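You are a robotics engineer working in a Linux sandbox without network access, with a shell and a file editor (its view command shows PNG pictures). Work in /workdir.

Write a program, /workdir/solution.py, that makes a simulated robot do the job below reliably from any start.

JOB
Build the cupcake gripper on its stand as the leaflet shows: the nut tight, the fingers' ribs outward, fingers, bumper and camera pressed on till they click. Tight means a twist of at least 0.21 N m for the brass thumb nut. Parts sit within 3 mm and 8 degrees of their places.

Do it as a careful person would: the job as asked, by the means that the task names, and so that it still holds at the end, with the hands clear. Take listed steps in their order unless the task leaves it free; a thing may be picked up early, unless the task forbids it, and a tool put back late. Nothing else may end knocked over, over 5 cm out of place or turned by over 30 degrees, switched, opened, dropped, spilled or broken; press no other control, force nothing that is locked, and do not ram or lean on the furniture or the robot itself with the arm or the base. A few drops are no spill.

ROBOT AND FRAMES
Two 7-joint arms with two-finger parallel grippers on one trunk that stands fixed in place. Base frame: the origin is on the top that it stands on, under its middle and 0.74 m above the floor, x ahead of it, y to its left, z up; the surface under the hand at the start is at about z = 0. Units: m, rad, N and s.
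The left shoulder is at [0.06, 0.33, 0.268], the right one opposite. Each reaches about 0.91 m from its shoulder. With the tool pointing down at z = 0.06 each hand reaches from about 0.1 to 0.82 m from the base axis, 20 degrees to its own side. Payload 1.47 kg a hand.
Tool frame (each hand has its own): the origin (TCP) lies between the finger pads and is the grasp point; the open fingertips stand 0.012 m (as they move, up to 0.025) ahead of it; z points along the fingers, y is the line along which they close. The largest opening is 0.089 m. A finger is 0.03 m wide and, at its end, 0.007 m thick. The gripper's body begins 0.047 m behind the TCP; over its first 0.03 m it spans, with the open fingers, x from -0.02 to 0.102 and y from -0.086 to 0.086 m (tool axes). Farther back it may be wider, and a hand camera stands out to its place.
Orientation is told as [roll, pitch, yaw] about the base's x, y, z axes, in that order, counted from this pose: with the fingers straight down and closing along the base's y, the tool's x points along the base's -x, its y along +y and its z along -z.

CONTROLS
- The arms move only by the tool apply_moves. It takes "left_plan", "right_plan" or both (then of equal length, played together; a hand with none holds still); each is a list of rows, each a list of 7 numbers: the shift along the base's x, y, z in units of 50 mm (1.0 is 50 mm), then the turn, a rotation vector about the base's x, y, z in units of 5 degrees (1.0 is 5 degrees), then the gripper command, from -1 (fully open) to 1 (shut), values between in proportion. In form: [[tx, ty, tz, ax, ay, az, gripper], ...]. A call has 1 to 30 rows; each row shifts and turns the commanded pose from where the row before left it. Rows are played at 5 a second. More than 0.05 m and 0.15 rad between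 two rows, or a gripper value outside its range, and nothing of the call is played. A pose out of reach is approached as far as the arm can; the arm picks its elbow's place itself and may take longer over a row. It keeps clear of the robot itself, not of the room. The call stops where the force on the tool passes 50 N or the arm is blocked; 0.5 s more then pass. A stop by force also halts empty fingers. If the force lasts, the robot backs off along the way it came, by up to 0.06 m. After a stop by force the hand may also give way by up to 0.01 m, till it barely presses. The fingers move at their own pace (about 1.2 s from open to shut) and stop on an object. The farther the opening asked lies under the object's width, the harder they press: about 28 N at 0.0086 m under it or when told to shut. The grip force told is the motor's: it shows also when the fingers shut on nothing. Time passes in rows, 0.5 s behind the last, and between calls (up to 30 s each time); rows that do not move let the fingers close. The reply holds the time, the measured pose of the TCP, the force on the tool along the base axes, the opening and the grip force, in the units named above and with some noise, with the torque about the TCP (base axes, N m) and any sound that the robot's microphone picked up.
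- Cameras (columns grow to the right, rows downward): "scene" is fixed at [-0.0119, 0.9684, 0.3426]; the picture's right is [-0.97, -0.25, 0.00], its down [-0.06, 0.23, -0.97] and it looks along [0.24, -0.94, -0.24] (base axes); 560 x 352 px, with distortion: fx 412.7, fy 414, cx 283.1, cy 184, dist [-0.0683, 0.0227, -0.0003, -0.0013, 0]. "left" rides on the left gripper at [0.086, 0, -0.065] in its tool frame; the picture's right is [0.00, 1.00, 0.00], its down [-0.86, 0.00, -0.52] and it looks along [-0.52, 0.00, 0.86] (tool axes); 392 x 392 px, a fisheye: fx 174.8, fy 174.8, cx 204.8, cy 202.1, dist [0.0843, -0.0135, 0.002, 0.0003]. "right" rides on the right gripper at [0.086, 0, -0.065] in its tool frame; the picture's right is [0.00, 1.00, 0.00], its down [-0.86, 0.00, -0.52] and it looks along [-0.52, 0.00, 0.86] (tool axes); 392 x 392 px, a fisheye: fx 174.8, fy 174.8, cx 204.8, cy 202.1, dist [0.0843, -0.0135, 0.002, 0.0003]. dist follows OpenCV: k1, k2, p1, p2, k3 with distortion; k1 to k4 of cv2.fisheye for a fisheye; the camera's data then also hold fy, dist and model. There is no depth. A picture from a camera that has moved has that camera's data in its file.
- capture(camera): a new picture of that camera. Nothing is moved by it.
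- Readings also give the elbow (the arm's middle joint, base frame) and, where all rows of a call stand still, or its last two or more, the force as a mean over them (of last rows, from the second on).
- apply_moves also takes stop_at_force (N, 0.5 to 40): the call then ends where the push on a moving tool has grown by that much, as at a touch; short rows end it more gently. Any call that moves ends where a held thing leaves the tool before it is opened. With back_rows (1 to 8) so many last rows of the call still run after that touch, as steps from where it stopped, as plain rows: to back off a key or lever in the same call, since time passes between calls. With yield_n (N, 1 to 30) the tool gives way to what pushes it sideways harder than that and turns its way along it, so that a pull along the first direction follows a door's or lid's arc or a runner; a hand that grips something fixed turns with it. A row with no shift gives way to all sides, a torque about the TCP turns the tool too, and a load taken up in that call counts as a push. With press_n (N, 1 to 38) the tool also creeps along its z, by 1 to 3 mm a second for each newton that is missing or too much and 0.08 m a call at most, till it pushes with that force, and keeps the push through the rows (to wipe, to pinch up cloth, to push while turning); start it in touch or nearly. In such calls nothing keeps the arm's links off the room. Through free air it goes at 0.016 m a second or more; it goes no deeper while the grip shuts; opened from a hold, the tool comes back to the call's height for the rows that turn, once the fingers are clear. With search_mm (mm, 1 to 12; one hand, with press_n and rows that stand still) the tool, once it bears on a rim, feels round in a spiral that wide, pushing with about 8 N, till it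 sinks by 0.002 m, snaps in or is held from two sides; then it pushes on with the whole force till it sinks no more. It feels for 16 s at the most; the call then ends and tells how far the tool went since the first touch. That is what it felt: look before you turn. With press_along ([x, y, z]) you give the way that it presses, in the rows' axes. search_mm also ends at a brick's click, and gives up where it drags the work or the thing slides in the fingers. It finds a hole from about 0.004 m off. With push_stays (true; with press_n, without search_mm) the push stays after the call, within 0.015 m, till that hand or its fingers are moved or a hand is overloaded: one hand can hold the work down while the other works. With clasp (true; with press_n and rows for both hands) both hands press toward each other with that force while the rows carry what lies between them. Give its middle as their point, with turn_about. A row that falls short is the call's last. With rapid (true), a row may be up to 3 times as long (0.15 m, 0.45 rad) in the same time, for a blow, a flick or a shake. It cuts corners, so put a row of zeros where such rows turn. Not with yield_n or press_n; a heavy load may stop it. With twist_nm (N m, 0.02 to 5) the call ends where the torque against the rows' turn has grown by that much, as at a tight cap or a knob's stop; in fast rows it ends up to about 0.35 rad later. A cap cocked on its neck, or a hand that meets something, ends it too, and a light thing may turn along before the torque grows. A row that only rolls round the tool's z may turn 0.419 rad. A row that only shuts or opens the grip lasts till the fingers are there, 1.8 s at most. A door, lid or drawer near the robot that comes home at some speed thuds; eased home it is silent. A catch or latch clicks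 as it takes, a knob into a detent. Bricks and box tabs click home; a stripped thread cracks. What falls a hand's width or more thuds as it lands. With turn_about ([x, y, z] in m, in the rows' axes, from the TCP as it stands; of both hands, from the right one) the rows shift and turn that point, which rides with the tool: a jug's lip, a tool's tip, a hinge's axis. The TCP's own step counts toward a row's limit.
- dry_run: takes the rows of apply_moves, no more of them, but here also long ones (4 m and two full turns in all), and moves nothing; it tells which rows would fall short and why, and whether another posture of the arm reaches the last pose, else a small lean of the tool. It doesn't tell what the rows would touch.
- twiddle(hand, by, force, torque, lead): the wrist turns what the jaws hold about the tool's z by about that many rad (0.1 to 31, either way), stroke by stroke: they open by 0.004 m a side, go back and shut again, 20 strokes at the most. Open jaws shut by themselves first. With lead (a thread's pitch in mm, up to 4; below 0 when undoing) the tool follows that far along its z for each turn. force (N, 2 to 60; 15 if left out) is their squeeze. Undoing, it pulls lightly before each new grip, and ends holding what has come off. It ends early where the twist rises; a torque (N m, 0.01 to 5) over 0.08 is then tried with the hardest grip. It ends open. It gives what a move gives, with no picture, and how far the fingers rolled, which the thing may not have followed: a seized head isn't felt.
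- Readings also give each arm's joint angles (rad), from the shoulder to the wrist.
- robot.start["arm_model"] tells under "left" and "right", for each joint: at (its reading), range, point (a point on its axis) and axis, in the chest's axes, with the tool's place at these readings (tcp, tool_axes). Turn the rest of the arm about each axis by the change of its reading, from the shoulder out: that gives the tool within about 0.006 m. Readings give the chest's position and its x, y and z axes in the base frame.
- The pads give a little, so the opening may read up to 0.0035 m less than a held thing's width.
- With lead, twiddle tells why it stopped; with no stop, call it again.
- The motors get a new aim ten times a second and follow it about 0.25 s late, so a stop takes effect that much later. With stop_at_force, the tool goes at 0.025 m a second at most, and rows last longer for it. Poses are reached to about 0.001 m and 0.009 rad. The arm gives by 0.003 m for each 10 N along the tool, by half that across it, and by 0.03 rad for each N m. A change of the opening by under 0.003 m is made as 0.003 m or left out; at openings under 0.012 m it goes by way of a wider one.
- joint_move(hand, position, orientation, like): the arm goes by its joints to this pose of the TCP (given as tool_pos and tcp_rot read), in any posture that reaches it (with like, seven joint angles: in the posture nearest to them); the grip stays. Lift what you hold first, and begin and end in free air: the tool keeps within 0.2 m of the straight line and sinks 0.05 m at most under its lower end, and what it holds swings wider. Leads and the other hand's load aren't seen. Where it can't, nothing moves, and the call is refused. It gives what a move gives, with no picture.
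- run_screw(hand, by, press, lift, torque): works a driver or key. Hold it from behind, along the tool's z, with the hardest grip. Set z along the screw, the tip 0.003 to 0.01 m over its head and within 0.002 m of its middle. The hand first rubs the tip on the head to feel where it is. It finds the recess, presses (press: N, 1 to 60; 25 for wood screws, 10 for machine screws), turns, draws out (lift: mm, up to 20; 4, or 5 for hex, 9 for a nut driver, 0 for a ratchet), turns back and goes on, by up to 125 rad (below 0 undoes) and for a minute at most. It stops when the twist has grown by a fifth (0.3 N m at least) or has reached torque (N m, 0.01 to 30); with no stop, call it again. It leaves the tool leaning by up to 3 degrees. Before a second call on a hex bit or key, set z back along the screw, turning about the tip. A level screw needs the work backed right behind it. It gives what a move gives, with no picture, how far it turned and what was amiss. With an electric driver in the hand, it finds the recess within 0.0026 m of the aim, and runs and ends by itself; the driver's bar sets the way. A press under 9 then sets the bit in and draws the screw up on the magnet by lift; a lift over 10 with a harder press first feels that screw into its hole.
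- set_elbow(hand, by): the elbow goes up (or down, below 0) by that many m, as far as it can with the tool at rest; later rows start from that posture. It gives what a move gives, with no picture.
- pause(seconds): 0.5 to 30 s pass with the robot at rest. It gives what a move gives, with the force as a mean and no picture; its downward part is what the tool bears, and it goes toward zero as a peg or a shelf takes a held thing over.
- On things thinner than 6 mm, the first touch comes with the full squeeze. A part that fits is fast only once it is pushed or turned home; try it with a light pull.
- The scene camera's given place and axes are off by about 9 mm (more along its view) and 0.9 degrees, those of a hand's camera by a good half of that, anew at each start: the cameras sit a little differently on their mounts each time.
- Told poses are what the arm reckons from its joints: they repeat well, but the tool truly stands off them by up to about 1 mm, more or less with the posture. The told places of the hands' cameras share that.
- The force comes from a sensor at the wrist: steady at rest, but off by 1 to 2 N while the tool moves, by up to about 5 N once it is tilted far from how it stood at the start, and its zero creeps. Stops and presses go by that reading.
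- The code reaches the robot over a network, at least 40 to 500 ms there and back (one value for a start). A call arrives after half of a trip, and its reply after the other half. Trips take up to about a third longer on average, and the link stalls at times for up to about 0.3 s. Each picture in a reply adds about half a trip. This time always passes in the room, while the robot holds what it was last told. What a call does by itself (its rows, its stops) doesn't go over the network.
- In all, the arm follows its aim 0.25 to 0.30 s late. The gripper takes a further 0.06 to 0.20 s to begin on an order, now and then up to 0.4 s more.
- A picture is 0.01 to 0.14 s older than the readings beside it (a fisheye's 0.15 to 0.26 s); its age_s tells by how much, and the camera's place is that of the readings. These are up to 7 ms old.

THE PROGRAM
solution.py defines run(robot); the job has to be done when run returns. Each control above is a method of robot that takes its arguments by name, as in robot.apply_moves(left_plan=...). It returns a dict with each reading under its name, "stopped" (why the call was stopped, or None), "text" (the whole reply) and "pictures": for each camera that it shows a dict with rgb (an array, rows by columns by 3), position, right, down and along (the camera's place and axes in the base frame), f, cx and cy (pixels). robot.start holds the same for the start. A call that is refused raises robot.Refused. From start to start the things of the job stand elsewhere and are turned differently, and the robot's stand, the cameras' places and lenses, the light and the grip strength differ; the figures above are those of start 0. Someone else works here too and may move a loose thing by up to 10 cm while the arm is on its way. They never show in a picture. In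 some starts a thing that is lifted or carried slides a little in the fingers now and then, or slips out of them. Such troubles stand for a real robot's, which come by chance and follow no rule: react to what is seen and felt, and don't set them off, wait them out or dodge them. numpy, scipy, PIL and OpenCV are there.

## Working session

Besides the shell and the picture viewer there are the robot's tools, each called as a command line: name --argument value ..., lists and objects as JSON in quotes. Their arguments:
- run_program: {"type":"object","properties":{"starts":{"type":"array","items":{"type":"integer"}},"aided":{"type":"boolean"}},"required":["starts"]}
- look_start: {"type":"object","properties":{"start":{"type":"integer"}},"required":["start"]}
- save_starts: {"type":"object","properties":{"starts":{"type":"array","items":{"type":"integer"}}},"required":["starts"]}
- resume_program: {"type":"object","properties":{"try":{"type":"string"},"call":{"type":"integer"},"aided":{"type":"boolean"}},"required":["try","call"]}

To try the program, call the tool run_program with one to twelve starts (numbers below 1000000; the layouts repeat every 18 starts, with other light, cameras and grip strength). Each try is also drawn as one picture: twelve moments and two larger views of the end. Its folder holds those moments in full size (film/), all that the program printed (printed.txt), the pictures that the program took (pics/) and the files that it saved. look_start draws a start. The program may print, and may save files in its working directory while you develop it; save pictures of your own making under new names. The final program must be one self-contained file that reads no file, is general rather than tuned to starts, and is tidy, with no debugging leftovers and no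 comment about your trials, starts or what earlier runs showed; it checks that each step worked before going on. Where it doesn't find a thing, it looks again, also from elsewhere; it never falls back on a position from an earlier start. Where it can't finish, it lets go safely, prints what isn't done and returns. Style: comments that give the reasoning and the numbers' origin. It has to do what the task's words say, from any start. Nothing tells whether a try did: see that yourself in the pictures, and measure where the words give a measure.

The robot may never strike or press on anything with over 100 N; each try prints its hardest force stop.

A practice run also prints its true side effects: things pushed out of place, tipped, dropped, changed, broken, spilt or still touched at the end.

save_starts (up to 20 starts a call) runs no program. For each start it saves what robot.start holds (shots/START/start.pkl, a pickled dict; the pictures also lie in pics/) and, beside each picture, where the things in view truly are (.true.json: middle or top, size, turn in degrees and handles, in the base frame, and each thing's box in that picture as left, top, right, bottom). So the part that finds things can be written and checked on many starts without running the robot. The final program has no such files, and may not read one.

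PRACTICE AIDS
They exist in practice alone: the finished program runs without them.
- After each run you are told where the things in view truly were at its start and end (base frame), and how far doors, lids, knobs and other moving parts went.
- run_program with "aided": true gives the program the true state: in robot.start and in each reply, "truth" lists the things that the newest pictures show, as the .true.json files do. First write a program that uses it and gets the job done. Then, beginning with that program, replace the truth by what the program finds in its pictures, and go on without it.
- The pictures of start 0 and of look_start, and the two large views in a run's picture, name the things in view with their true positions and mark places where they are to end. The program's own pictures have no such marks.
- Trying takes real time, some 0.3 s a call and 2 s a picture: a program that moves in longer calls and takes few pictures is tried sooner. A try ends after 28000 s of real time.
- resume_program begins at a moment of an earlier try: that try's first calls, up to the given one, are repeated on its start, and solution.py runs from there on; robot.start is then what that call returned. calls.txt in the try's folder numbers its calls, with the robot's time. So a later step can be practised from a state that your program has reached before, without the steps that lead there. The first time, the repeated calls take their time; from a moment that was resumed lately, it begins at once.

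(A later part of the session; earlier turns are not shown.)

```bash
cd /workdir && cat src/25_kinds.py src/30_view.py
```

```text
class Pinch:
    """A way to take a part: the line that the jaws close along, a point on it between the
    pads, the width, and the half sizes of the patch of the part that the pads may bear on."""

    def __init__(self, axis, point, width, patch, reads=None, worth=1.0):
        self.axis, self.point, self.width = unit(axis), np.array(point) * MM, width * MM
        self.reads = (reads or width) * MM      # the opening that is told while it is held
        self.worth = worth
        across = unit(np.cross(self.axis, EZ)) if abs(self.axis[2]) < 0.9 else EX
        grid = np.array(list(itertools.product(np.linspace(-1, 1, 9), repeat=2))) * patch * MM
        self.patch = grid @ np.array([across, np.cross(across, self.axis)])


def round_pinches(height, width, half_length, reads=None):
    """Across a round part, every 15 degrees."""
    return [Pinch(turn(a * EZ) @ EY, (0, 0, height), width, (0.5, half_length), reads)
            for a in np.arange(0, 180, 15) * DEG]


class Kind:
    """A kind of part. Its rests are the frames in which it can lie on a level top, the
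    upright one first; `laid_out` are directions of it that may point down when it is laid out."""

    def __init__(self, name, count, shape, paints, period, laid_out, pinches):
        self.name, self.count, self.shape, self.paints = name, count, shape, paints
        self.period, self.pinches = period, pinches      # it looks the same turned by period; 0: round
        self.skin = shape.skin(5 * MM)
        weights = [p.hull.volume for p in shape.pieces]
        self.mass_centre = np.average([p.middle for p in shape.pieces], axis=0, weights=weights)
        self.rests = self.stable_frames()
        self.usual = [self.rest_of(frame(levelling(down))) for down in laid_out]

    def stable_frames(self):
        """A face of the hull is a rest where any tilt of up to 10 degrees lifts the centre of mass."""
        arms, downs = self.shape.corners - self.mass_centre, [-EZ]
        reversible = len({p.paint for p in self.shape.pieces}) == 1 and self.name != 'bumper'
        too_flat = self.shape.corners[:, 2].max() < self.shape.radius / 2       # to stay on its edge
        tilts = np.array([turn(by * DEG * turn(a * EZ) @ EX) @ -EZ
                          for a in np.arange(0, 360, 10) * DEG for by in (0.5, 10)])
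        for down in ConvexHull(arms).equations[:, :3]:
            if self.period == 0:
                down = np.array([np.hypot(down[0], down[1]), 0, down[2]])
                steady = abs(down[2]) < 0.01 or abs(down[2]) > 0.99
            else:
                steady = (arms @ (tilts @ levelling(down)).T).max(0).min() > (arms @ down).max()
            if steady and not too_flat and not (reversible and down[2] > 0.9) \
                    and max(down @ d for d in downs) < 0.98:
                downs.append(down)
        rots = [levelling(d) for d in downs]
        return [frame(r, (0, 0, -(self.shape.corners @ r[2]).min())) for r in rots]

    def rest_of(self, pose):
        downs = np.array([r[2, :3] for r in self.rests])
        if self.period == 0:
            return int(np.argmin(abs(downs[:, 2] - pose[2, 2])))
        return int(np.argmax(downs @ pose[2, :3]))

    def twin(self, pose, old):
        """Of the poses that look the same as one, the nearest to an older one."""
        angle = rotation_between(pose, old) @ pose[:3, 2]
        return pose @ flat(0, 0, angle - (wrap(angle, self.period) if self.period else 0))

    def lying(self, rest, spot, yaw, level=0.0):
        """Its frame in a rest, with its middle over a spot."""
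        pose = flat(0, 0, yaw, level) @ self.rests[rest]
        return shifted(pose, [*(spot[:2] - carried(pose, self.shape.middle)[0, :2]), 0])


KINDS = {k.name: k for k in (
    # Across a diagonal the pads wedge into the corners between the hub's arms and centre it.
    Kind('hub', 1, HUB, ['orange'], 90 * DEG, [-EZ],
         [Pinch((s, 1, 0), (0, 0, 7.5), 78, (15, 7.5)) for s in (1, -1)]
         + [Pinch(turn(a * EZ) @ EY, turn(a * EZ) @ (46, 0, 7.5), 34, (15, 7.5), worth=0.6)
            for a in np.arange(4) * 90 * DEG]),
    Kind('mount', 4, MOUNT, ['white'], 360 * DEG, [-EZ],
         [Pinch(EY, (0, 0, 21), 23.5, (13, 8)), Pinch(EX, (0, 0, 34), 12, (4, 3.5), worth=0.4),
          Pinch(EX, (-2.75, 0, 18.5), 50.5, (4, 4), worth=0.5), Pinch(EZ, (0, 0, 19), 38, (6, 4), worth=0.6)]),
    Kind('disc', 1, DISC, ['red'], 0, [-EZ], round_pinches(4.5, 56, 4.5)),
    Kind('nut', 1, NUT, ['brass'], 0, [-EZ],
         round_pinches(8, 29.2, 8) + [Pinch(EZ, (0, 0, 8), 16, (9, 9), worth=0.7)]),
    Kind('bumper', 1, BUMPER, ['green'], 0, [-EZ],
         round_pinches(8.5, 32, 8.5) + [Pinch(EZ, (0, 0, 8.5), 17, (10, 10), worth=0.7)]),
    # The fingers' rubber gives by 6 mm in the grip.
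    Kind('finger', 4, FINGER, ['blue', 'cool'], 360 * DEG, [EY, -EY],
         [Pinch(EY, (-2, 0, 42), 20, (8, 18), reads=14), Pinch(EX, (0, 0, 7), 24, (12, 6), reads=18),
          Pinch((1, 0, 0.12), (-0.5, 0, 34), 18, (10, 12), reads=12.5, worth=0.5)]),
    Kind('camera', 1, CAMERA, ['black', 'grey'], 0, [EX],
         round_pinches(18.5, 24, 18) + [Pinch(EZ, (0, 0, 21.5), 43, (6, 6), worth=0.5)]))}


class Part(Thing):
    """A part of the job, as far as it is known."""

    def __init__(self, kind, pose, seen_from):
        super().__init__(kind.shape, pose)
        self.kind, self.seen_from = kind, seen_from      # how far off the camera was
        self.fitted = False
        self.handled = False        # then it may lie in any rest


# --------------------------------------------------------------------------
# Pictures
# --------------------------------------------------------------------------

class View:
    """A picture of a hand's fisheye, with the camera's frame (right, down, along)."""

    def __init__(self, picture, correction=np.eye(4)):
        self.data = picture
        self.rgb = np.asarray(picture['rgb'], np.float32)
        self.told = frame(np.column_stack([picture[k] for k in ('right', 'down', 'along')]),
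                          picture['position'])
        self.pose = self.told @ correction
        self.own = []               # the robot's moving parts, as they stood
        self.table = self.table_colour()

    @property
    def eye(self):
        return self.pose[:3, 3]

    def pixels(self, points, pose=None):
        pose = self.pose if pose is None else pose
        rays = (points - pose[:3, 3]) @ pose[:3, :3]
        across = np.hypot(rays[..., 0], rays[..., 1]) + 1e-12
        angle = np.arctan2(across, rays[..., 2])
        bent = angle * np.polyval([*self.data['dist'][::-1], 1], angle ** 2) / across
        return np.stack([self.data['cx'] + self.data['f'] * bent * rays[..., 0],
                         self.data['cy'] + self.data['fy'] * bent * rays[..., 1]], -1)

    def colours(self, points):
        """The colours in which a grid of points appears, and where the lens shows them at all."""
        spots = self.pixels(points).astype(np.float32)
        radius = np.hypot(spots[..., 0] - self.data['cx'], spots[..., 1] - self.data['cy'])
        # The round picture of the lens fades out from about 198 px off its middle.
        shown = (radius < 197) & (spots > 1).all(-1) & (spots < np.array(self.rgb.shape[1::-1]) - 2).all(-1)
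        return cv2.remap(self.rgb, spots, None, cv2.INTER_CUBIC).clip(0), shown

    def table_colour(self):
        """The brown of the table top. All colours are judged against it, which takes
        out the light and the camera's cast."""
        spread = np.linspace(-1.2, 1.2, 50) * max(self.eye[2], 0.2)
        ground = np.stack([*np.meshgrid(spread, spread), np.zeros((50, 50))], -1) + self.eye * (1, 1, 0)
        rgb, shown = self.colours(ground)
        red, green, blue = rgb.transpose(2, 0, 1)
        brown = shown & (green > 45) & (abs(red - 1.27 * green) < 0.17 * green) \
            & (abs(blue - 0.76 * green) < 0.13 * green)
        return np.median(rgb[brown if brown.sum() > 30 else shown], axis=0) + 1e-3


class Patch:
    """What a view shows around a point, redrawn on a plane through that point."""

    def __init__(self, view, centre, half, size, level=False):
        self.view, self.centre, self.size, self.step = view, np.array(centre), size, 2 * half / size
        along = -EZ if level else unit(centre - view.eye)
        right = EX if level else unit(np.cross(view.pose[:3, 1], along))
        self.axes = np.column_stack([right, np.cross(along, right), along])
        self.foot = (self.centre - view.eye) @ self.axes
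        rows, cols = np.indices((size, size))
        self.rgb, self.shown = view.colours(self.points(cols, rows))

    def points(self, cols, rows):
        offsets = (np.stack([cols, rows], -1) - (self.size - 1) / 2) * self.step
        return self.centre + offsets @ self.axes[:, :2].T

    def spots(self, points):
        """Columns and rows of points; those that aren't in front are left out."""
        rays = (points - self.view.eye) @ self.axes
        rays = rays[rays[:, 2] > 0.02 * self.foot[2]]
        return (rays[:, :2] * self.foot[2] / rays[:, 2:] - self.foot[:2]) / self.step + (self.size - 1) / 2

    def fill(self, image, points, colour, zoom=1):
        spots = (self.spots(points) + 0.5) * zoom - 0.5
        if len(spots) > 2:
            outline = cv2.convexHull(np.round(spots.clip(-2e4, 2e4) * 16).astype(np.int32))
            cv2.fillConvexPoly(image, outline, colour, shift=4)

    def cover(self, things, margin, counts=lambda piece, top: True):
        """The mask of what the things' pieces hide, widened by a margin. They are drawn from
        low to high, so a piece that doesn't count clears the mask where it lies over others."""
        mask = np.zeros((self.size, self.size), np.uint8)
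        outlines = [(carried(thing.pose, piece.dots), piece) for thing in things for piece in thing.shape.pieces]
        for points, piece in sorted(outlines, key=lambda outline: outline[0][:, 2].max()):
            self.fill(mask, points, int(counts(piece, points[:, 2].max())))
        return cv2.distanceTransform(1 - mask, cv2.DIST_L2, 3) * self.step <= margin

    def draw(self, shape, pose, paints):
        """Which share of each pixel shows each paint of a shape (drawn three times as fine)."""
        image = np.zeros((3 * self.size, 3 * self.size, len(paints)), np.uint8)
        eye = (self.view.eye - pose[:3, 3]) @ pose[:3, :3]
        for piece in sorted(shape.pieces, key=lambda p: -np.linalg.norm(p.middle - eye)):
            self.fill(image, carried(pose, piece.corners), [255 * shows_as(piece.paint, p) for p in paints], 3)
        small = cv2.resize(image, (self.size, self.size), interpolation=cv2.INTER_AREA)
        return small.reshape(self.size, self.size, -1).astype(np.float32) / 255

    def evidence(self, paint):
        """How surely each pixel shows a paint, from 0 to 1."""
        rgb = self.rgb / self.view.table
        light = rgb.mean(-1)
        tint = (rgb[..., 0] - rgb[..., 1] + 1j * (rgb[..., 2] - rgb[..., 1])) / (light + 0.02)
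        if paint == 'table':
            return ramp(abs(tint - GREY / 5), 0.2, 0.12) * ramp(light, 0.3, 0.45)
        if paint in TINTS:
            share = tint / TINTS[paint][0]      # 0 on the table, 1 on the paint
            off_hue = abs(np.angle(share)) / DEG - TINTS[paint][1]
            return ramp(share.real, 0.25, 0.75) * ramp(off_hue, 6, -6) * ramp(light, 0.15, 0.3)
        # Glare greys the table too, by up to half: grey counts from the table's own nearby.
        share = tint / GREY
        bare = self.shown & (abs(share - 0.2) < 0.45) & (light > 0.6)
        reach = 0.015 / self.step
        glare = blurred(bare * share.real, reach) / (blurred(bare, reach) + 0.02)
        grey = ramp((share.real - glare) / (1 - glare), 0.3, 0.75) * ramp(abs(np.angle(share)) / DEG, 55, 40)
        dark = ramp(light, 0.45, 0.3)       # near black the hue is noise; no shadow is as dark
        if paint == 'cool':
            return np.maximum(grey, dark)
        not_blue = ramp(share.real, 2.3, 1.7)       # the fingers' blue lies on beyond grey
        if paint == 'white':
            return not_blue * grey * ramp(light, 0.5, 0.75)
        return not_blue * np.maximum(grey * (ramp(light, 0.95, 0.7) if paint == 'black' else 1), dark)


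# A paint's tint is red less green and (imaginary) blue less green, over the mean of the
# three, with the table's colour as 1, 1, 1. With it, the degrees that its hue may stray.
TINTS = {'orange': (0.49 - 0.43j, 23), 'red': (1.1 + 0.02j, 22), 'green': (-0.79 - 0.51j, 35),
         'blue': (-0.57 + 0.62j, 35), 'brass': (0.06 - 0.62j, 23)}
GREY = -0.165 + 0.21j
GREYS = ('white', 'metal', 'black')


def shows_as(paint, sought):
    return paint in {'grey': GREYS, 'cool': (*GREYS, 'blue')}.get(sought, (sought,))


def ramp(value, none, full):
    return np.clip((value - none) / (full - none), 0, 1).astype(np.float32)


def blurred(image, sigma):
    return cv2.GaussianBlur(image.astype(np.float32), (0, 0), sigma).reshape(image.shape)
```

```bash
cd /workdir && cat src/35_fit.py src/40_finders.py src/45_scene.py
```

```text
# --------------------------------------------------------------------------
# Finding a shape's pose: draw it, and move it till it covers its paint in the pictures
# --------------------------------------------------------------------------

class Sight:
    """One picture's evidence for some paints around a place. Pixels don't count where another
    thing could hide the shape (it reaches above `level`) or be taken for it."""

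    def __init__(self, view, centre, half, paints, others, level=0.0, size=None):
        pixel = np.linalg.norm(centre - view.eye) / view.data['f']
        self.patch = Patch(view, centre, half, size or int(np.clip(2.4 * half / pixel, 48, 128)))
        self.paints, self.softness = paints, 0.9 * pixel / self.patch.step
        self.evidence = np.dstack([self.patch.evidence(p) for p in paints])
        free = self.patch.shown & ~self.patch.cover(view.own, 2 * MM + 2 * pixel)

        def disturbs(paint):
            alike = 'grey' if paint in GREYS else paint
            return lambda piece, top: top > level + 3 * MM or shows_as(piece.paint, alike)
        self.weight = np.dstack([free & ~self.patch.cover(others, 0.5 * MM + 1.5 * pixel, disturbs(p))
                                 for p in paints]).astype(np.float32)

    def drawn(self, shape, pose):
        return blurred(self.patch.draw(shape, pose, self.paints), self.softness)

    def misfit(self, shape, pose):
        return self.weight * (self.drawn(shape, pose) - self.evidence)

    def agreement(self, shape, pose):
        """How well the shape covers its paint (1 at best), and which share of it can be seen."""
        drawn = self.drawn(shape, pose)
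        near = self.weight * (blurred(drawn.max(-1), 3 * MM / self.patch.step) > 0.05)[..., None]
        both = (near * drawn * self.evidence).sum()
        return (2 * both / ((near * (drawn ** 2 + self.evidence ** 2)).sum() + 1e-6),
                (self.weight * drawn).sum() / (drawn.sum() + 1e-6))

    def best_shift(self, shape, pose):
        """The pose moved over the table to where it covers most paint, and what it gains."""
        reach = self.patch.size // 4
        gain = np.pad(self.weight * (2 * self.evidence - 1), ((reach, reach), (reach, reach), (0, 0)))
        scores = cv2.matchTemplate(gain, self.patch.draw(shape, pose, self.paints), cv2.TM_CCORR)
        row, col = np.unravel_index(scores.argmax(), scores.shape)
        middle, eye = carried(pose, shape.middle), self.patch.view.eye
        ray = self.patch.points(*(self.patch.spots(middle)[0] + (col - reach, row - reach))) - eye
        return shifted(pose, eye + ray * (middle[0, 2] - eye[2]) / ray[2] - middle[0]), scores.max()


ON_TABLE = np.eye(6)[[0, 1, 5]]     # freedoms as (shift, turn): along x and y, about z


def refine(sights, shape, pose, freedoms=ON_TABLE):
    """Gauss-Newton steps on the misfit, first widely blurred. Gives the pose and its cost."""
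    step = 0.7 * max(s.patch.step for s in sights)
    scaled = freedoms * step * np.repeat([1, 1.5 / shape.radius], 3)

    def moved(start, amounts):
        twist, middle = amounts @ scaled, carried(start, shape.middle)[0]
        return frame(turn(twist[3:]), middle + twist[:3]) @ shifted(start, -middle)

    def misfit(at, blur):
        return np.concatenate([blurred(s.misfit(shape, at), blur).ravel() for s in sights])

    for blur in (2.5, 0.7):
        error = misfit(pose, blur)
        for _ in range(8):
            slopes = np.array([misfit(moved(pose, a), blur) - misfit(moved(pose, -a), blur)
                               for a in np.eye(len(scaled))]) / 2
            normal = slopes @ slopes.T
            amounts = -np.linalg.solve(normal + (0.003 * normal.max() + 1e-6) * np.eye(len(scaled)), slopes @ error)
            trial = moved(pose, amounts.clip(-5, 5))
            trial_error = misfit(trial, blur)
            if trial_error @ trial_error >= error @ error:
                break
            pose, error = trial, trial_error
            if abs(amounts).max() < 0.08:
                break
    return pose, float(error @ error)


def freedoms_of(kind, pose):
    return ON_TABLE[:2] if kind.period == 0 and abs(pose[2, 2]) > 0.9 else ON_TABLE


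def identify(sights, kind, spot, rests, level=0.0):
    """The best pose of a part near a spot, over the given rests and all turns, and its cost."""
    trials = []
    for rest in rests:
        on_end = abs(kind.rests[rest][2, 2]) > 0.9
        period = kind.period if on_end and kind.period < 6 else 360 * DEG
        for yaw in np.arange(0, max(period, 0.01), 15 * DEG):
            pose, gain = sights[0].best_shift(kind.shape, kind.lying(rest, spot, yaw, level))
            trials.append((-gain, rest, yaw, pose))
    chosen = []
    for _, rest, yaw, pose in sorted(trials, key=lambda t: t[0]):
        rivals = [y for r, y, _ in chosen if r == rest]
        if len(rivals) < (3 if len(rests) < 3 else 2) and all(abs(wrap(yaw - y)) > 50 * DEG for y in rivals):
            chosen.append((rest, yaw, pose))
    return min((refine(sights, kind.shape, pose, freedoms_of(kind, pose)) for _, _, pose in chosen),
               key=lambda result: result[1])


# --------------------------------------------------------------------------
# Finding the stand, the leaflet and the board
# --------------------------------------------------------------------------

ROBOT_BODY = [Thing(MAST, np.eye(4))] + [Thing(COLUMN, flat(0.06, y, 0)) for y in (0.33, -0.33)]


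def map_of(view, height, step, known, margin=4 * MM):
    """A view as a map on a level plane, and where nothing known stands in the way on it."""
    half = 1.5 * (view.eye[2] - height)     # out to 56 degrees from straight down
    patch = Patch(view, np.array([*view.eye[:2], height]), half, int(2 * half / step), level=True)
    return patch, patch.shown & ~patch.cover(view.own + known, margin)


def plate_guesses(view):
    """Grey spots of the plate's size with the table around them, as (score, place)."""
    patch, free = map_of(view, PLATE_TOP, 4 * MM, ROBOT_BODY, 15 * MM)
    radius = np.hypot(*np.indices((81, 81)) - 40) * patch.step
    core, ring = radius < 0.07, abs(radius - 0.135) < 0.02      # the plate's corners are at 0.107
    grey = np.where(free, patch.evidence('grey'), 0.5).astype(np.float32)
    scores = cv2.filter2D(grey, -1, core / core.sum() - ring / ring.sum(), borderType=cv2.BORDER_REPLICATE)
    peaks = np.argwhere((scores == ndimage.maximum_filter(scores, 41)) & (scores > 0.45))
    return [(scores[row, col], patch.points(col, row)) for row, col in peaks]


def hole_spots(view, centre):
    """The middles of the small dark spots around a place, on the plane of the plate's top."""
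    patch = Patch(view, np.array([*centre[:2], PLATE_TOP]), 0.14, 400, level=True)
    light = blurred(patch.rgb.mean(-1), 1)
    depth = 1 - light / (cv2.morphologyEx(light, cv2.MORPH_CLOSE, np.ones((15, 15))) + 1)
    peak = ndimage.maximum_filter(depth, 15)
    labels, count = ndimage.label((depth > 0.5 * peak) & (peak > 0.15))
    usable = patch.shown & ~patch.cover(view.own, 8 * MM)
    spots = []
    for index, where in enumerate(ndimage.find_objects(labels), 1):
        blob = labels[where] == index
        # The holes are about 5 mm wide.
        if 10 < blob.sum() * (patch.step / MM) ** 2 < 50 and max(blob.shape) < 13 and usable[where].all():
            row, col = ndimage.center_of_mass(depth[where] * blob)
            spots.append(patch.points(col + where[1].start, row + where[0].start))
    return np.array(spots).reshape(-1, 3)


def hole_grid(spots):
    """The plate's frame (x toward some corner) from the spots, or None. The camera's height
    may be 7 % off before it is calibrated, so the pitch is sought too, and given as a share."""
    if len(spots) < 40:
        return None
    places = spots[:, 0] + 1j * spots[:, 1]
    steps = (HOLE_PITCH * np.arange(0.9, 1.1, 0.01)[:, None] * np.exp(1j * np.arange(0, 90, 0.5) * DEG)).ravel()
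    counted = places / steps[:, None]
    phases = np.exp(2j * np.pi * counted.real).mean(1), np.exp(2j * np.pi * counted.imag).mean(1)
    best = np.argmax(np.minimum(abs(phases[0]), abs(phases[1])))
    offset = (np.angle(phases[0][best]) + 1j * np.angle(phases[1][best])) / (2 * np.pi)
    index = np.round(counted[best] - offset)
    index = index[abs(counted[best] - offset - index) < 0.2]
    if len(index) < 40:
        return None
    # The 12 x 12 window that holds most holes must be the only one, or a rim row is unseen.
    start = np.round(index.mean()) + 0.5 + 0.5j
    middles = (start + np.arange(-4, 4)[:, None] + 1j * np.arange(-4, 4)).ravel()
    off = index - middles[:, None]
    counts = (np.maximum(abs(off.real), abs(off.imag)) < 6).sum(1)
    if counts.max() < 40 or counts.max() - np.sort(counts)[-2] < 3:
        return None
    middle = (middles[counts.argmax()] + offset) * steps[best]
    return flat(middle.real, middle.imag, np.angle(steps[best]) + 45 * DEG), abs(steps[best]) / HOLE_PITCH


def holes_at(spots, plate, scale=1.0):
    """Which spots are holes, and those holes' true places in the stand's frame."""
    square = turn(45 * DEG * EZ)
    index = (carried(inverse(plate), spots) @ square.T)[:, :2] / (HOLE_PITCH * scale)
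    nearest = np.floor(index) + 0.5
    good = (abs(index - nearest).max(1) < 0.2) & (abs(nearest).max(1) < 6) & (abs(nearest).min(1) < 5)
    return good, np.column_stack([nearest[good] * HOLE_PITCH, np.full(good.sum(), PLATE_TOP)]) @ square


def calibrate(views, centre):
    """A hand camera sits up to 15 mm and a degree off its told place. Its error and the
    plate's frame follow together from the holes as seen from several sides.
    Gives (correction, plate, holes seen by each view), or None."""
    seen, first = [], None
    for view in views:
        spots = hole_spots(view, centre)
        grid = hole_grid(spots)
        if grid:
            first = grid[0] if first is None else first
            yaw = yaw_of(first) + wrap(yaw_of(grid[0]) - yaw_of(first), 90 * DEG)
            good, holes = holes_at(spots, flat(*grid[0][:2, 3], yaw), grid[1])
            seen.append((view, holes, view.pixels(spots[good])))
    if len(seen) < 3:
        return None

    def errors(x):
        mount, plate = frame(turn(x[3:6]), x[:3]), flat(*x[6:])
        return [view.pixels(carried(plate, holes), view.told @ mount) - pixels for view, holes, pixels in seen]

    x = np.array([0, 0, 0, 0, 0, 0, *first[:2, 3], yaw_of(first)])
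    while len(seen) >= 3:
        x = least_squares(lambda x: np.concatenate(errors(x), axis=None), x, loss='soft_l1', f_scale=0.5, x_scale='jac').x
        sizes = [np.median(np.linalg.norm(e, axis=1)) for e in errors(x)]
        if max(sizes) < 1.5:        # pixels; a grid counted a row off is 10 or more out
            sides = np.array([view.told[:2, 0] for view, _, _ in seen])
            aside = np.array([(x[6:8] - view.told[:2, 3]) @ view.told[:2, 0] for view, _, _ in seen])
            if np.linalg.norm(sides.mean(0)) > 0.6 or np.ptp(aside) < 0.07:
                return None         # too much alike to tell the camera's error from the plate's place
            return frame(turn(x[3:6]), x[:3]), flat(*x[6:]), [(view, holes) for view, holes, _ in seen]
        del seen[int(np.argmax(sizes))]
    return None


def bracket_side(plate, seen):
    """The stand's frame: of the plate's four turns, the one whose bracket hides no hole that was seen."""
    def clashes(stand):
        count = 0
        for view, holes in seen:
            holes = carried(plate, holes)
            crossings = holes + (view.eye - holes) * (BRACKET.middle[2] - PLATE_TOP) / (view.eye[2] - PLATE_TOP)
            count += (Thing(Shape(BRACKET), stand).distance(crossings) < 0).sum()
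        return count
    return min((plate @ flat(0, 0, k * 90 * DEG) for k in range(4)), key=clashes)


def find_leaflet(views, stand):
    """The leaflet faces the stand, so the nearest point of the largest pale area is on its foot."""
    known, best = ROBOT_BODY + [stand], (0, None)
    for view in views:
        patch, free = map_of(view, 0, 5 * MM, known, 20 * MM)
        labels, count = ndimage.label(ndimage.binary_opening(free & (patch.evidence('white') > 0.5), iterations=4))
        for index in range(1, count + 1):
            points = patch.points(*np.nonzero(labels == index)[::-1]) - stand.pose[:3, 3]
            away = np.linalg.norm(points, axis=1)
            area = (away < 0.4).sum() * patch.step ** 2
            if area > max(best[0], 0.015):
                best = area, points[away < away.min() + 15 * MM].mean(0)
    if best[1] is None:
        return None
    pose = flat(*(stand.pose[:2, 3] + best[1][:2]), np.arctan2(best[1][1], best[1][0]))
    sights = [Sight(view, pose[:3, 3], 0.4, ['white'], known, size=128) for view in views]
    sights = sorted(sights, key=lambda s: -s.agreement(LEAFLET, pose)[1])[:4]
    for _ in range(3):
        pose = refine(sights, LEAFLET, pose)[0]
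    return Thing(LEAFLET, pose) if max(s.agreement(LEAFLET, pose)[0] for s in sights) > 0.7 else None


def find_board(views, known):
    """The board differs little from the table in hue: it is matched as a pattern, a third
    brighter than the table, with four dark slots 50 mm apart."""
    best = (0.6, None)
    for view in views:
        patch, free = map_of(view, 15 * MM, 4 * MM, known)
        plain = free & (np.maximum(patch.evidence('orange'), patch.evidence('white')) < 0.5)
        red = np.where(plain, patch.rgb[..., 0] / view.table[0], 1).astype(np.float32)
        red = np.pad(red, 33, constant_values=1)
        offsets = (np.indices((67, 67))[::-1] - 33).transpose(1, 2, 0) * patch.step @ patch.axes[:2, :2].T
        for yaw in np.arange(0, 180, 5) * DEG:
            along, across = abs(offsets @ turn(yaw * EZ)[:2, :2]).transpose(2, 0, 1) / MM
            slots = (abs(abs(along - 50) - 25) < 6.5) & (across < 9.5)
            pattern = blurred(1 + 0.35 * ((along < 112) & (across < 33)) - 0.9 * slots, 0.7)
            scores = cv2.matchTemplate(red, pattern, cv2.TM_CCOEFF_NORMED)
            row, col = np.unravel_index(scores.argmax(), scores.shape)
            if scores.max() > best[0]:
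                best = scores.max(), Thing(BOARD, flat(*patch.points(col, row)[:2], yaw))
    return best[1]


# --------------------------------------------------------------------------
# What is known of the table
# --------------------------------------------------------------------------

CELL = 0.02
CELLS = np.stack(np.meshgrid(np.arange(-0.24, 1.0, CELL), np.arange(-0.8, 0.81, CELL), [0.0], indexing='ij'), -1)[:, :, 0]
SIGHT_RANGE = 0.6       # from farther off the nut is under 8 pixels wide
CLOSE = 0.27            # from nearer than this a part's place is good to 1 or 2 mm


class Scene:
    """The fixed things and the parts, kept up to date with every picture."""

    def __init__(self):
        self.stand = self.leaflet = self.board = None
        self.parts = []
        self.seen = np.zeros(CELLS.shape[:2], bool)     # searched for parts
        self.bare = np.zeros(CELLS.shape[:2], bool)     # seen to be table top

    def things(self, *without):
        fixed = [self.stand, self.board] + ([self.leaflet, Thing(BENCH, self.leaflet.pose)] if self.leaflet else [])
        return ROBOT_BODY + [t for t in fixed + self.parts if t and t not in without]

    def of_kind(self, kind, fitted=None):
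        return [p for p in self.parts if p.kind is kind and fitted in (None, p.fitted)]

    def missing(self):
        return [kind for kind in KINDS.values() if len(self.of_kind(kind)) < kind.count]

    def update(self, view):
        if self.board is None:
            self.board = find_board([view], self.things())
        for part in [p for p in self.parts if not p.fitted]:
            if not self.follow(part, view):
                self.parts.remove(part)
        self.discover(view)

    def sight(self, view, kind, spot, without=None, level=0.0):
        return Sight(view, spot, kind.shape.radius + 0.03, kind.paints, self.things(without), level)

    def follow(self, part, view):
        """Corrects a part's pose by a view; False if that shows it isn't there."""
        kind, distance = part.kind, np.linalg.norm(part.middle - view.eye)
        if distance > SIGHT_RANGE or (part.middle - view.eye) @ view.pose[:3, 2] < 0.3 * distance:
            return True
        sight = self.sight(view, kind, part.middle, part)
        match, visible = sight.agreement(kind.shape, part.pose)
        distance /= min(1, visible + 0.3)       # a view of half of it is worth less
        if visible < 0.4 or distance > max(part.seen_from, 0.2):
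            return visible < 0.7 or match > 0.25
        pose = refine([sight], kind.shape, part.pose, freedoms_of(kind, part.pose))[0]
        # From afar a part is easily taken the wrong way round: decide that anew when nearer.
        if sight.agreement(kind.shape, pose)[0] < 0.85 or distance < 0.8 * part.seen_from:
            rests = sorted({kind.rest_of(part.pose), *([] if part.handled else kind.usual)})
            pose = self.recognise(sight, kind, part.middle, rests)
        if pose is None:
            return visible < 0.7 or match > 0.4
        part.pose, part.seen_from = kind.twin(pose, part.pose), distance
        return True

    def recognise(self, sight, kind, spot, rests):
        """The pose of a part near a spot, or None. Other rests must fit clearly better."""
        pose, cost = identify([sight], kind, spot, rests)
        others = [r for r in range(len(kind.rests)) if r not in rests]
        near = np.linalg.norm(spot - sight.patch.view.eye) < CLOSE
        if others and 0.45 < sight.agreement(kind.shape, pose)[0] < (0.88 if near else 0.7):
            other, other_cost = identify([sight], kind, spot, others)
            pose = other if other_cost < 0.7 * cost else pose
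        match, visible = sight.agreement(kind.shape, pose)
        return pose if match > 0.7 and visible > 0.45 else None

    def discover(self, view):
        """Looks for new parts: about as much paint as one or a few would show, with table around it."""
        patch, free = map_of(view, 12 * MM, view.eye[2] / 200, self.things())
        free &= np.linalg.norm(patch.points(*np.indices(free.shape)[::-1]) - view.eye, axis=-1) < SIGHT_RANGE
        table = patch.evidence('table') > 0.5
        self.note_cells(patch, free, table)
        for kind in KINDS.values():
            if len(self.of_kind(kind, fitted=True)) == kind.count:
                continue
            labels, _ = ndimage.label(ndimage.binary_opening(free & (patch.evidence(kind.paints[0]) > 0.5)))
            for index in np.nonzero(np.bincount(labels.ravel())[1:] * patch.step ** 2 > 0.15 * kind.shape.radius ** 2)[0]:
                blob = labels == index + 1
                away = cv2.distanceTransform((~blob).astype(np.uint8), cv2.DIST_L2, 3) * patch.step
                around = free & (away > 6 * MM) & (away < 25 * MM)
                if blob.sum() * patch.step ** 2 > 10 * kind.shape.radius ** 2 or table[around].sum() < 0.5 * around.sum() + 5:
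                    continue
                spot = patch.points(*np.argwhere(blob & free).mean(0)[::-1]) if (blob & free).any() else None
                pose = None if spot is None else self.recognise(self.sight(view, kind, spot), kind, spot, kind.usual)
                if pose is not None and gaps(carried(pose[None], kind.skin), 0, self.things(), table=False)[0] > -8 * MM:
                    self.parts.append(Part(kind, pose, max(np.linalg.norm(spot - view.eye), 0.2)))
                    free &= ~patch.cover(self.parts[-1:], 4 * MM)

    def note_cells(self, patch, free, table):
        cols, rows = np.round(patch.spots(CELLS.reshape(-1, 3) + 12 * MM * EZ)).astype(int).T
        inside = (np.minimum(cols, rows) >= 0) & (np.maximum(cols, rows) < patch.size)
        whole = cv2.distanceTransform(free.astype(np.uint8), cv2.DIST_L2, 3) * patch.step > CELL / 2
        for cells, mask in ((self.seen, whole), (self.bare, free & table)):
            cells.ravel()[inside] |= mask[rows[inside], cols[inside]]

    def clearance(self, *without):
        """How far each cell is from the nearest thing, up to 0.13 m."""
        points = CELLS.reshape(-1, 1, 3) + 8 * MM * EZ
        return gaps(points, 0, self.things(*without), 0.13, table=False).reshape(CELLS.shape[:2])

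    def free_spots(self, part):
        """Places to set a part down: on the table, with room around them, near the stand."""
        room = self.clearance(part)
        on_table = ndimage.binary_erosion(ndimage.binary_fill_holes(self.bare | (room < 0.04)), iterations=3)
        scores = room - 0.25 * np.linalg.norm(CELLS - self.stand.pose[:3, 3], axis=-1)
        good = on_table & (room > part.kind.shape.radius + 0.015) & (CELLS[..., 0] > 0.15) \
            & (np.linalg.norm(CELLS, axis=-1) < 0.65)
        spots = []
        for cell in CELLS[good][np.argsort(-scores[good])]:
            if len(spots) < 6 and all(np.linalg.norm(cell - spot) > 0.09 for spot in spots):
                spots.append(cell)
        return spots
```

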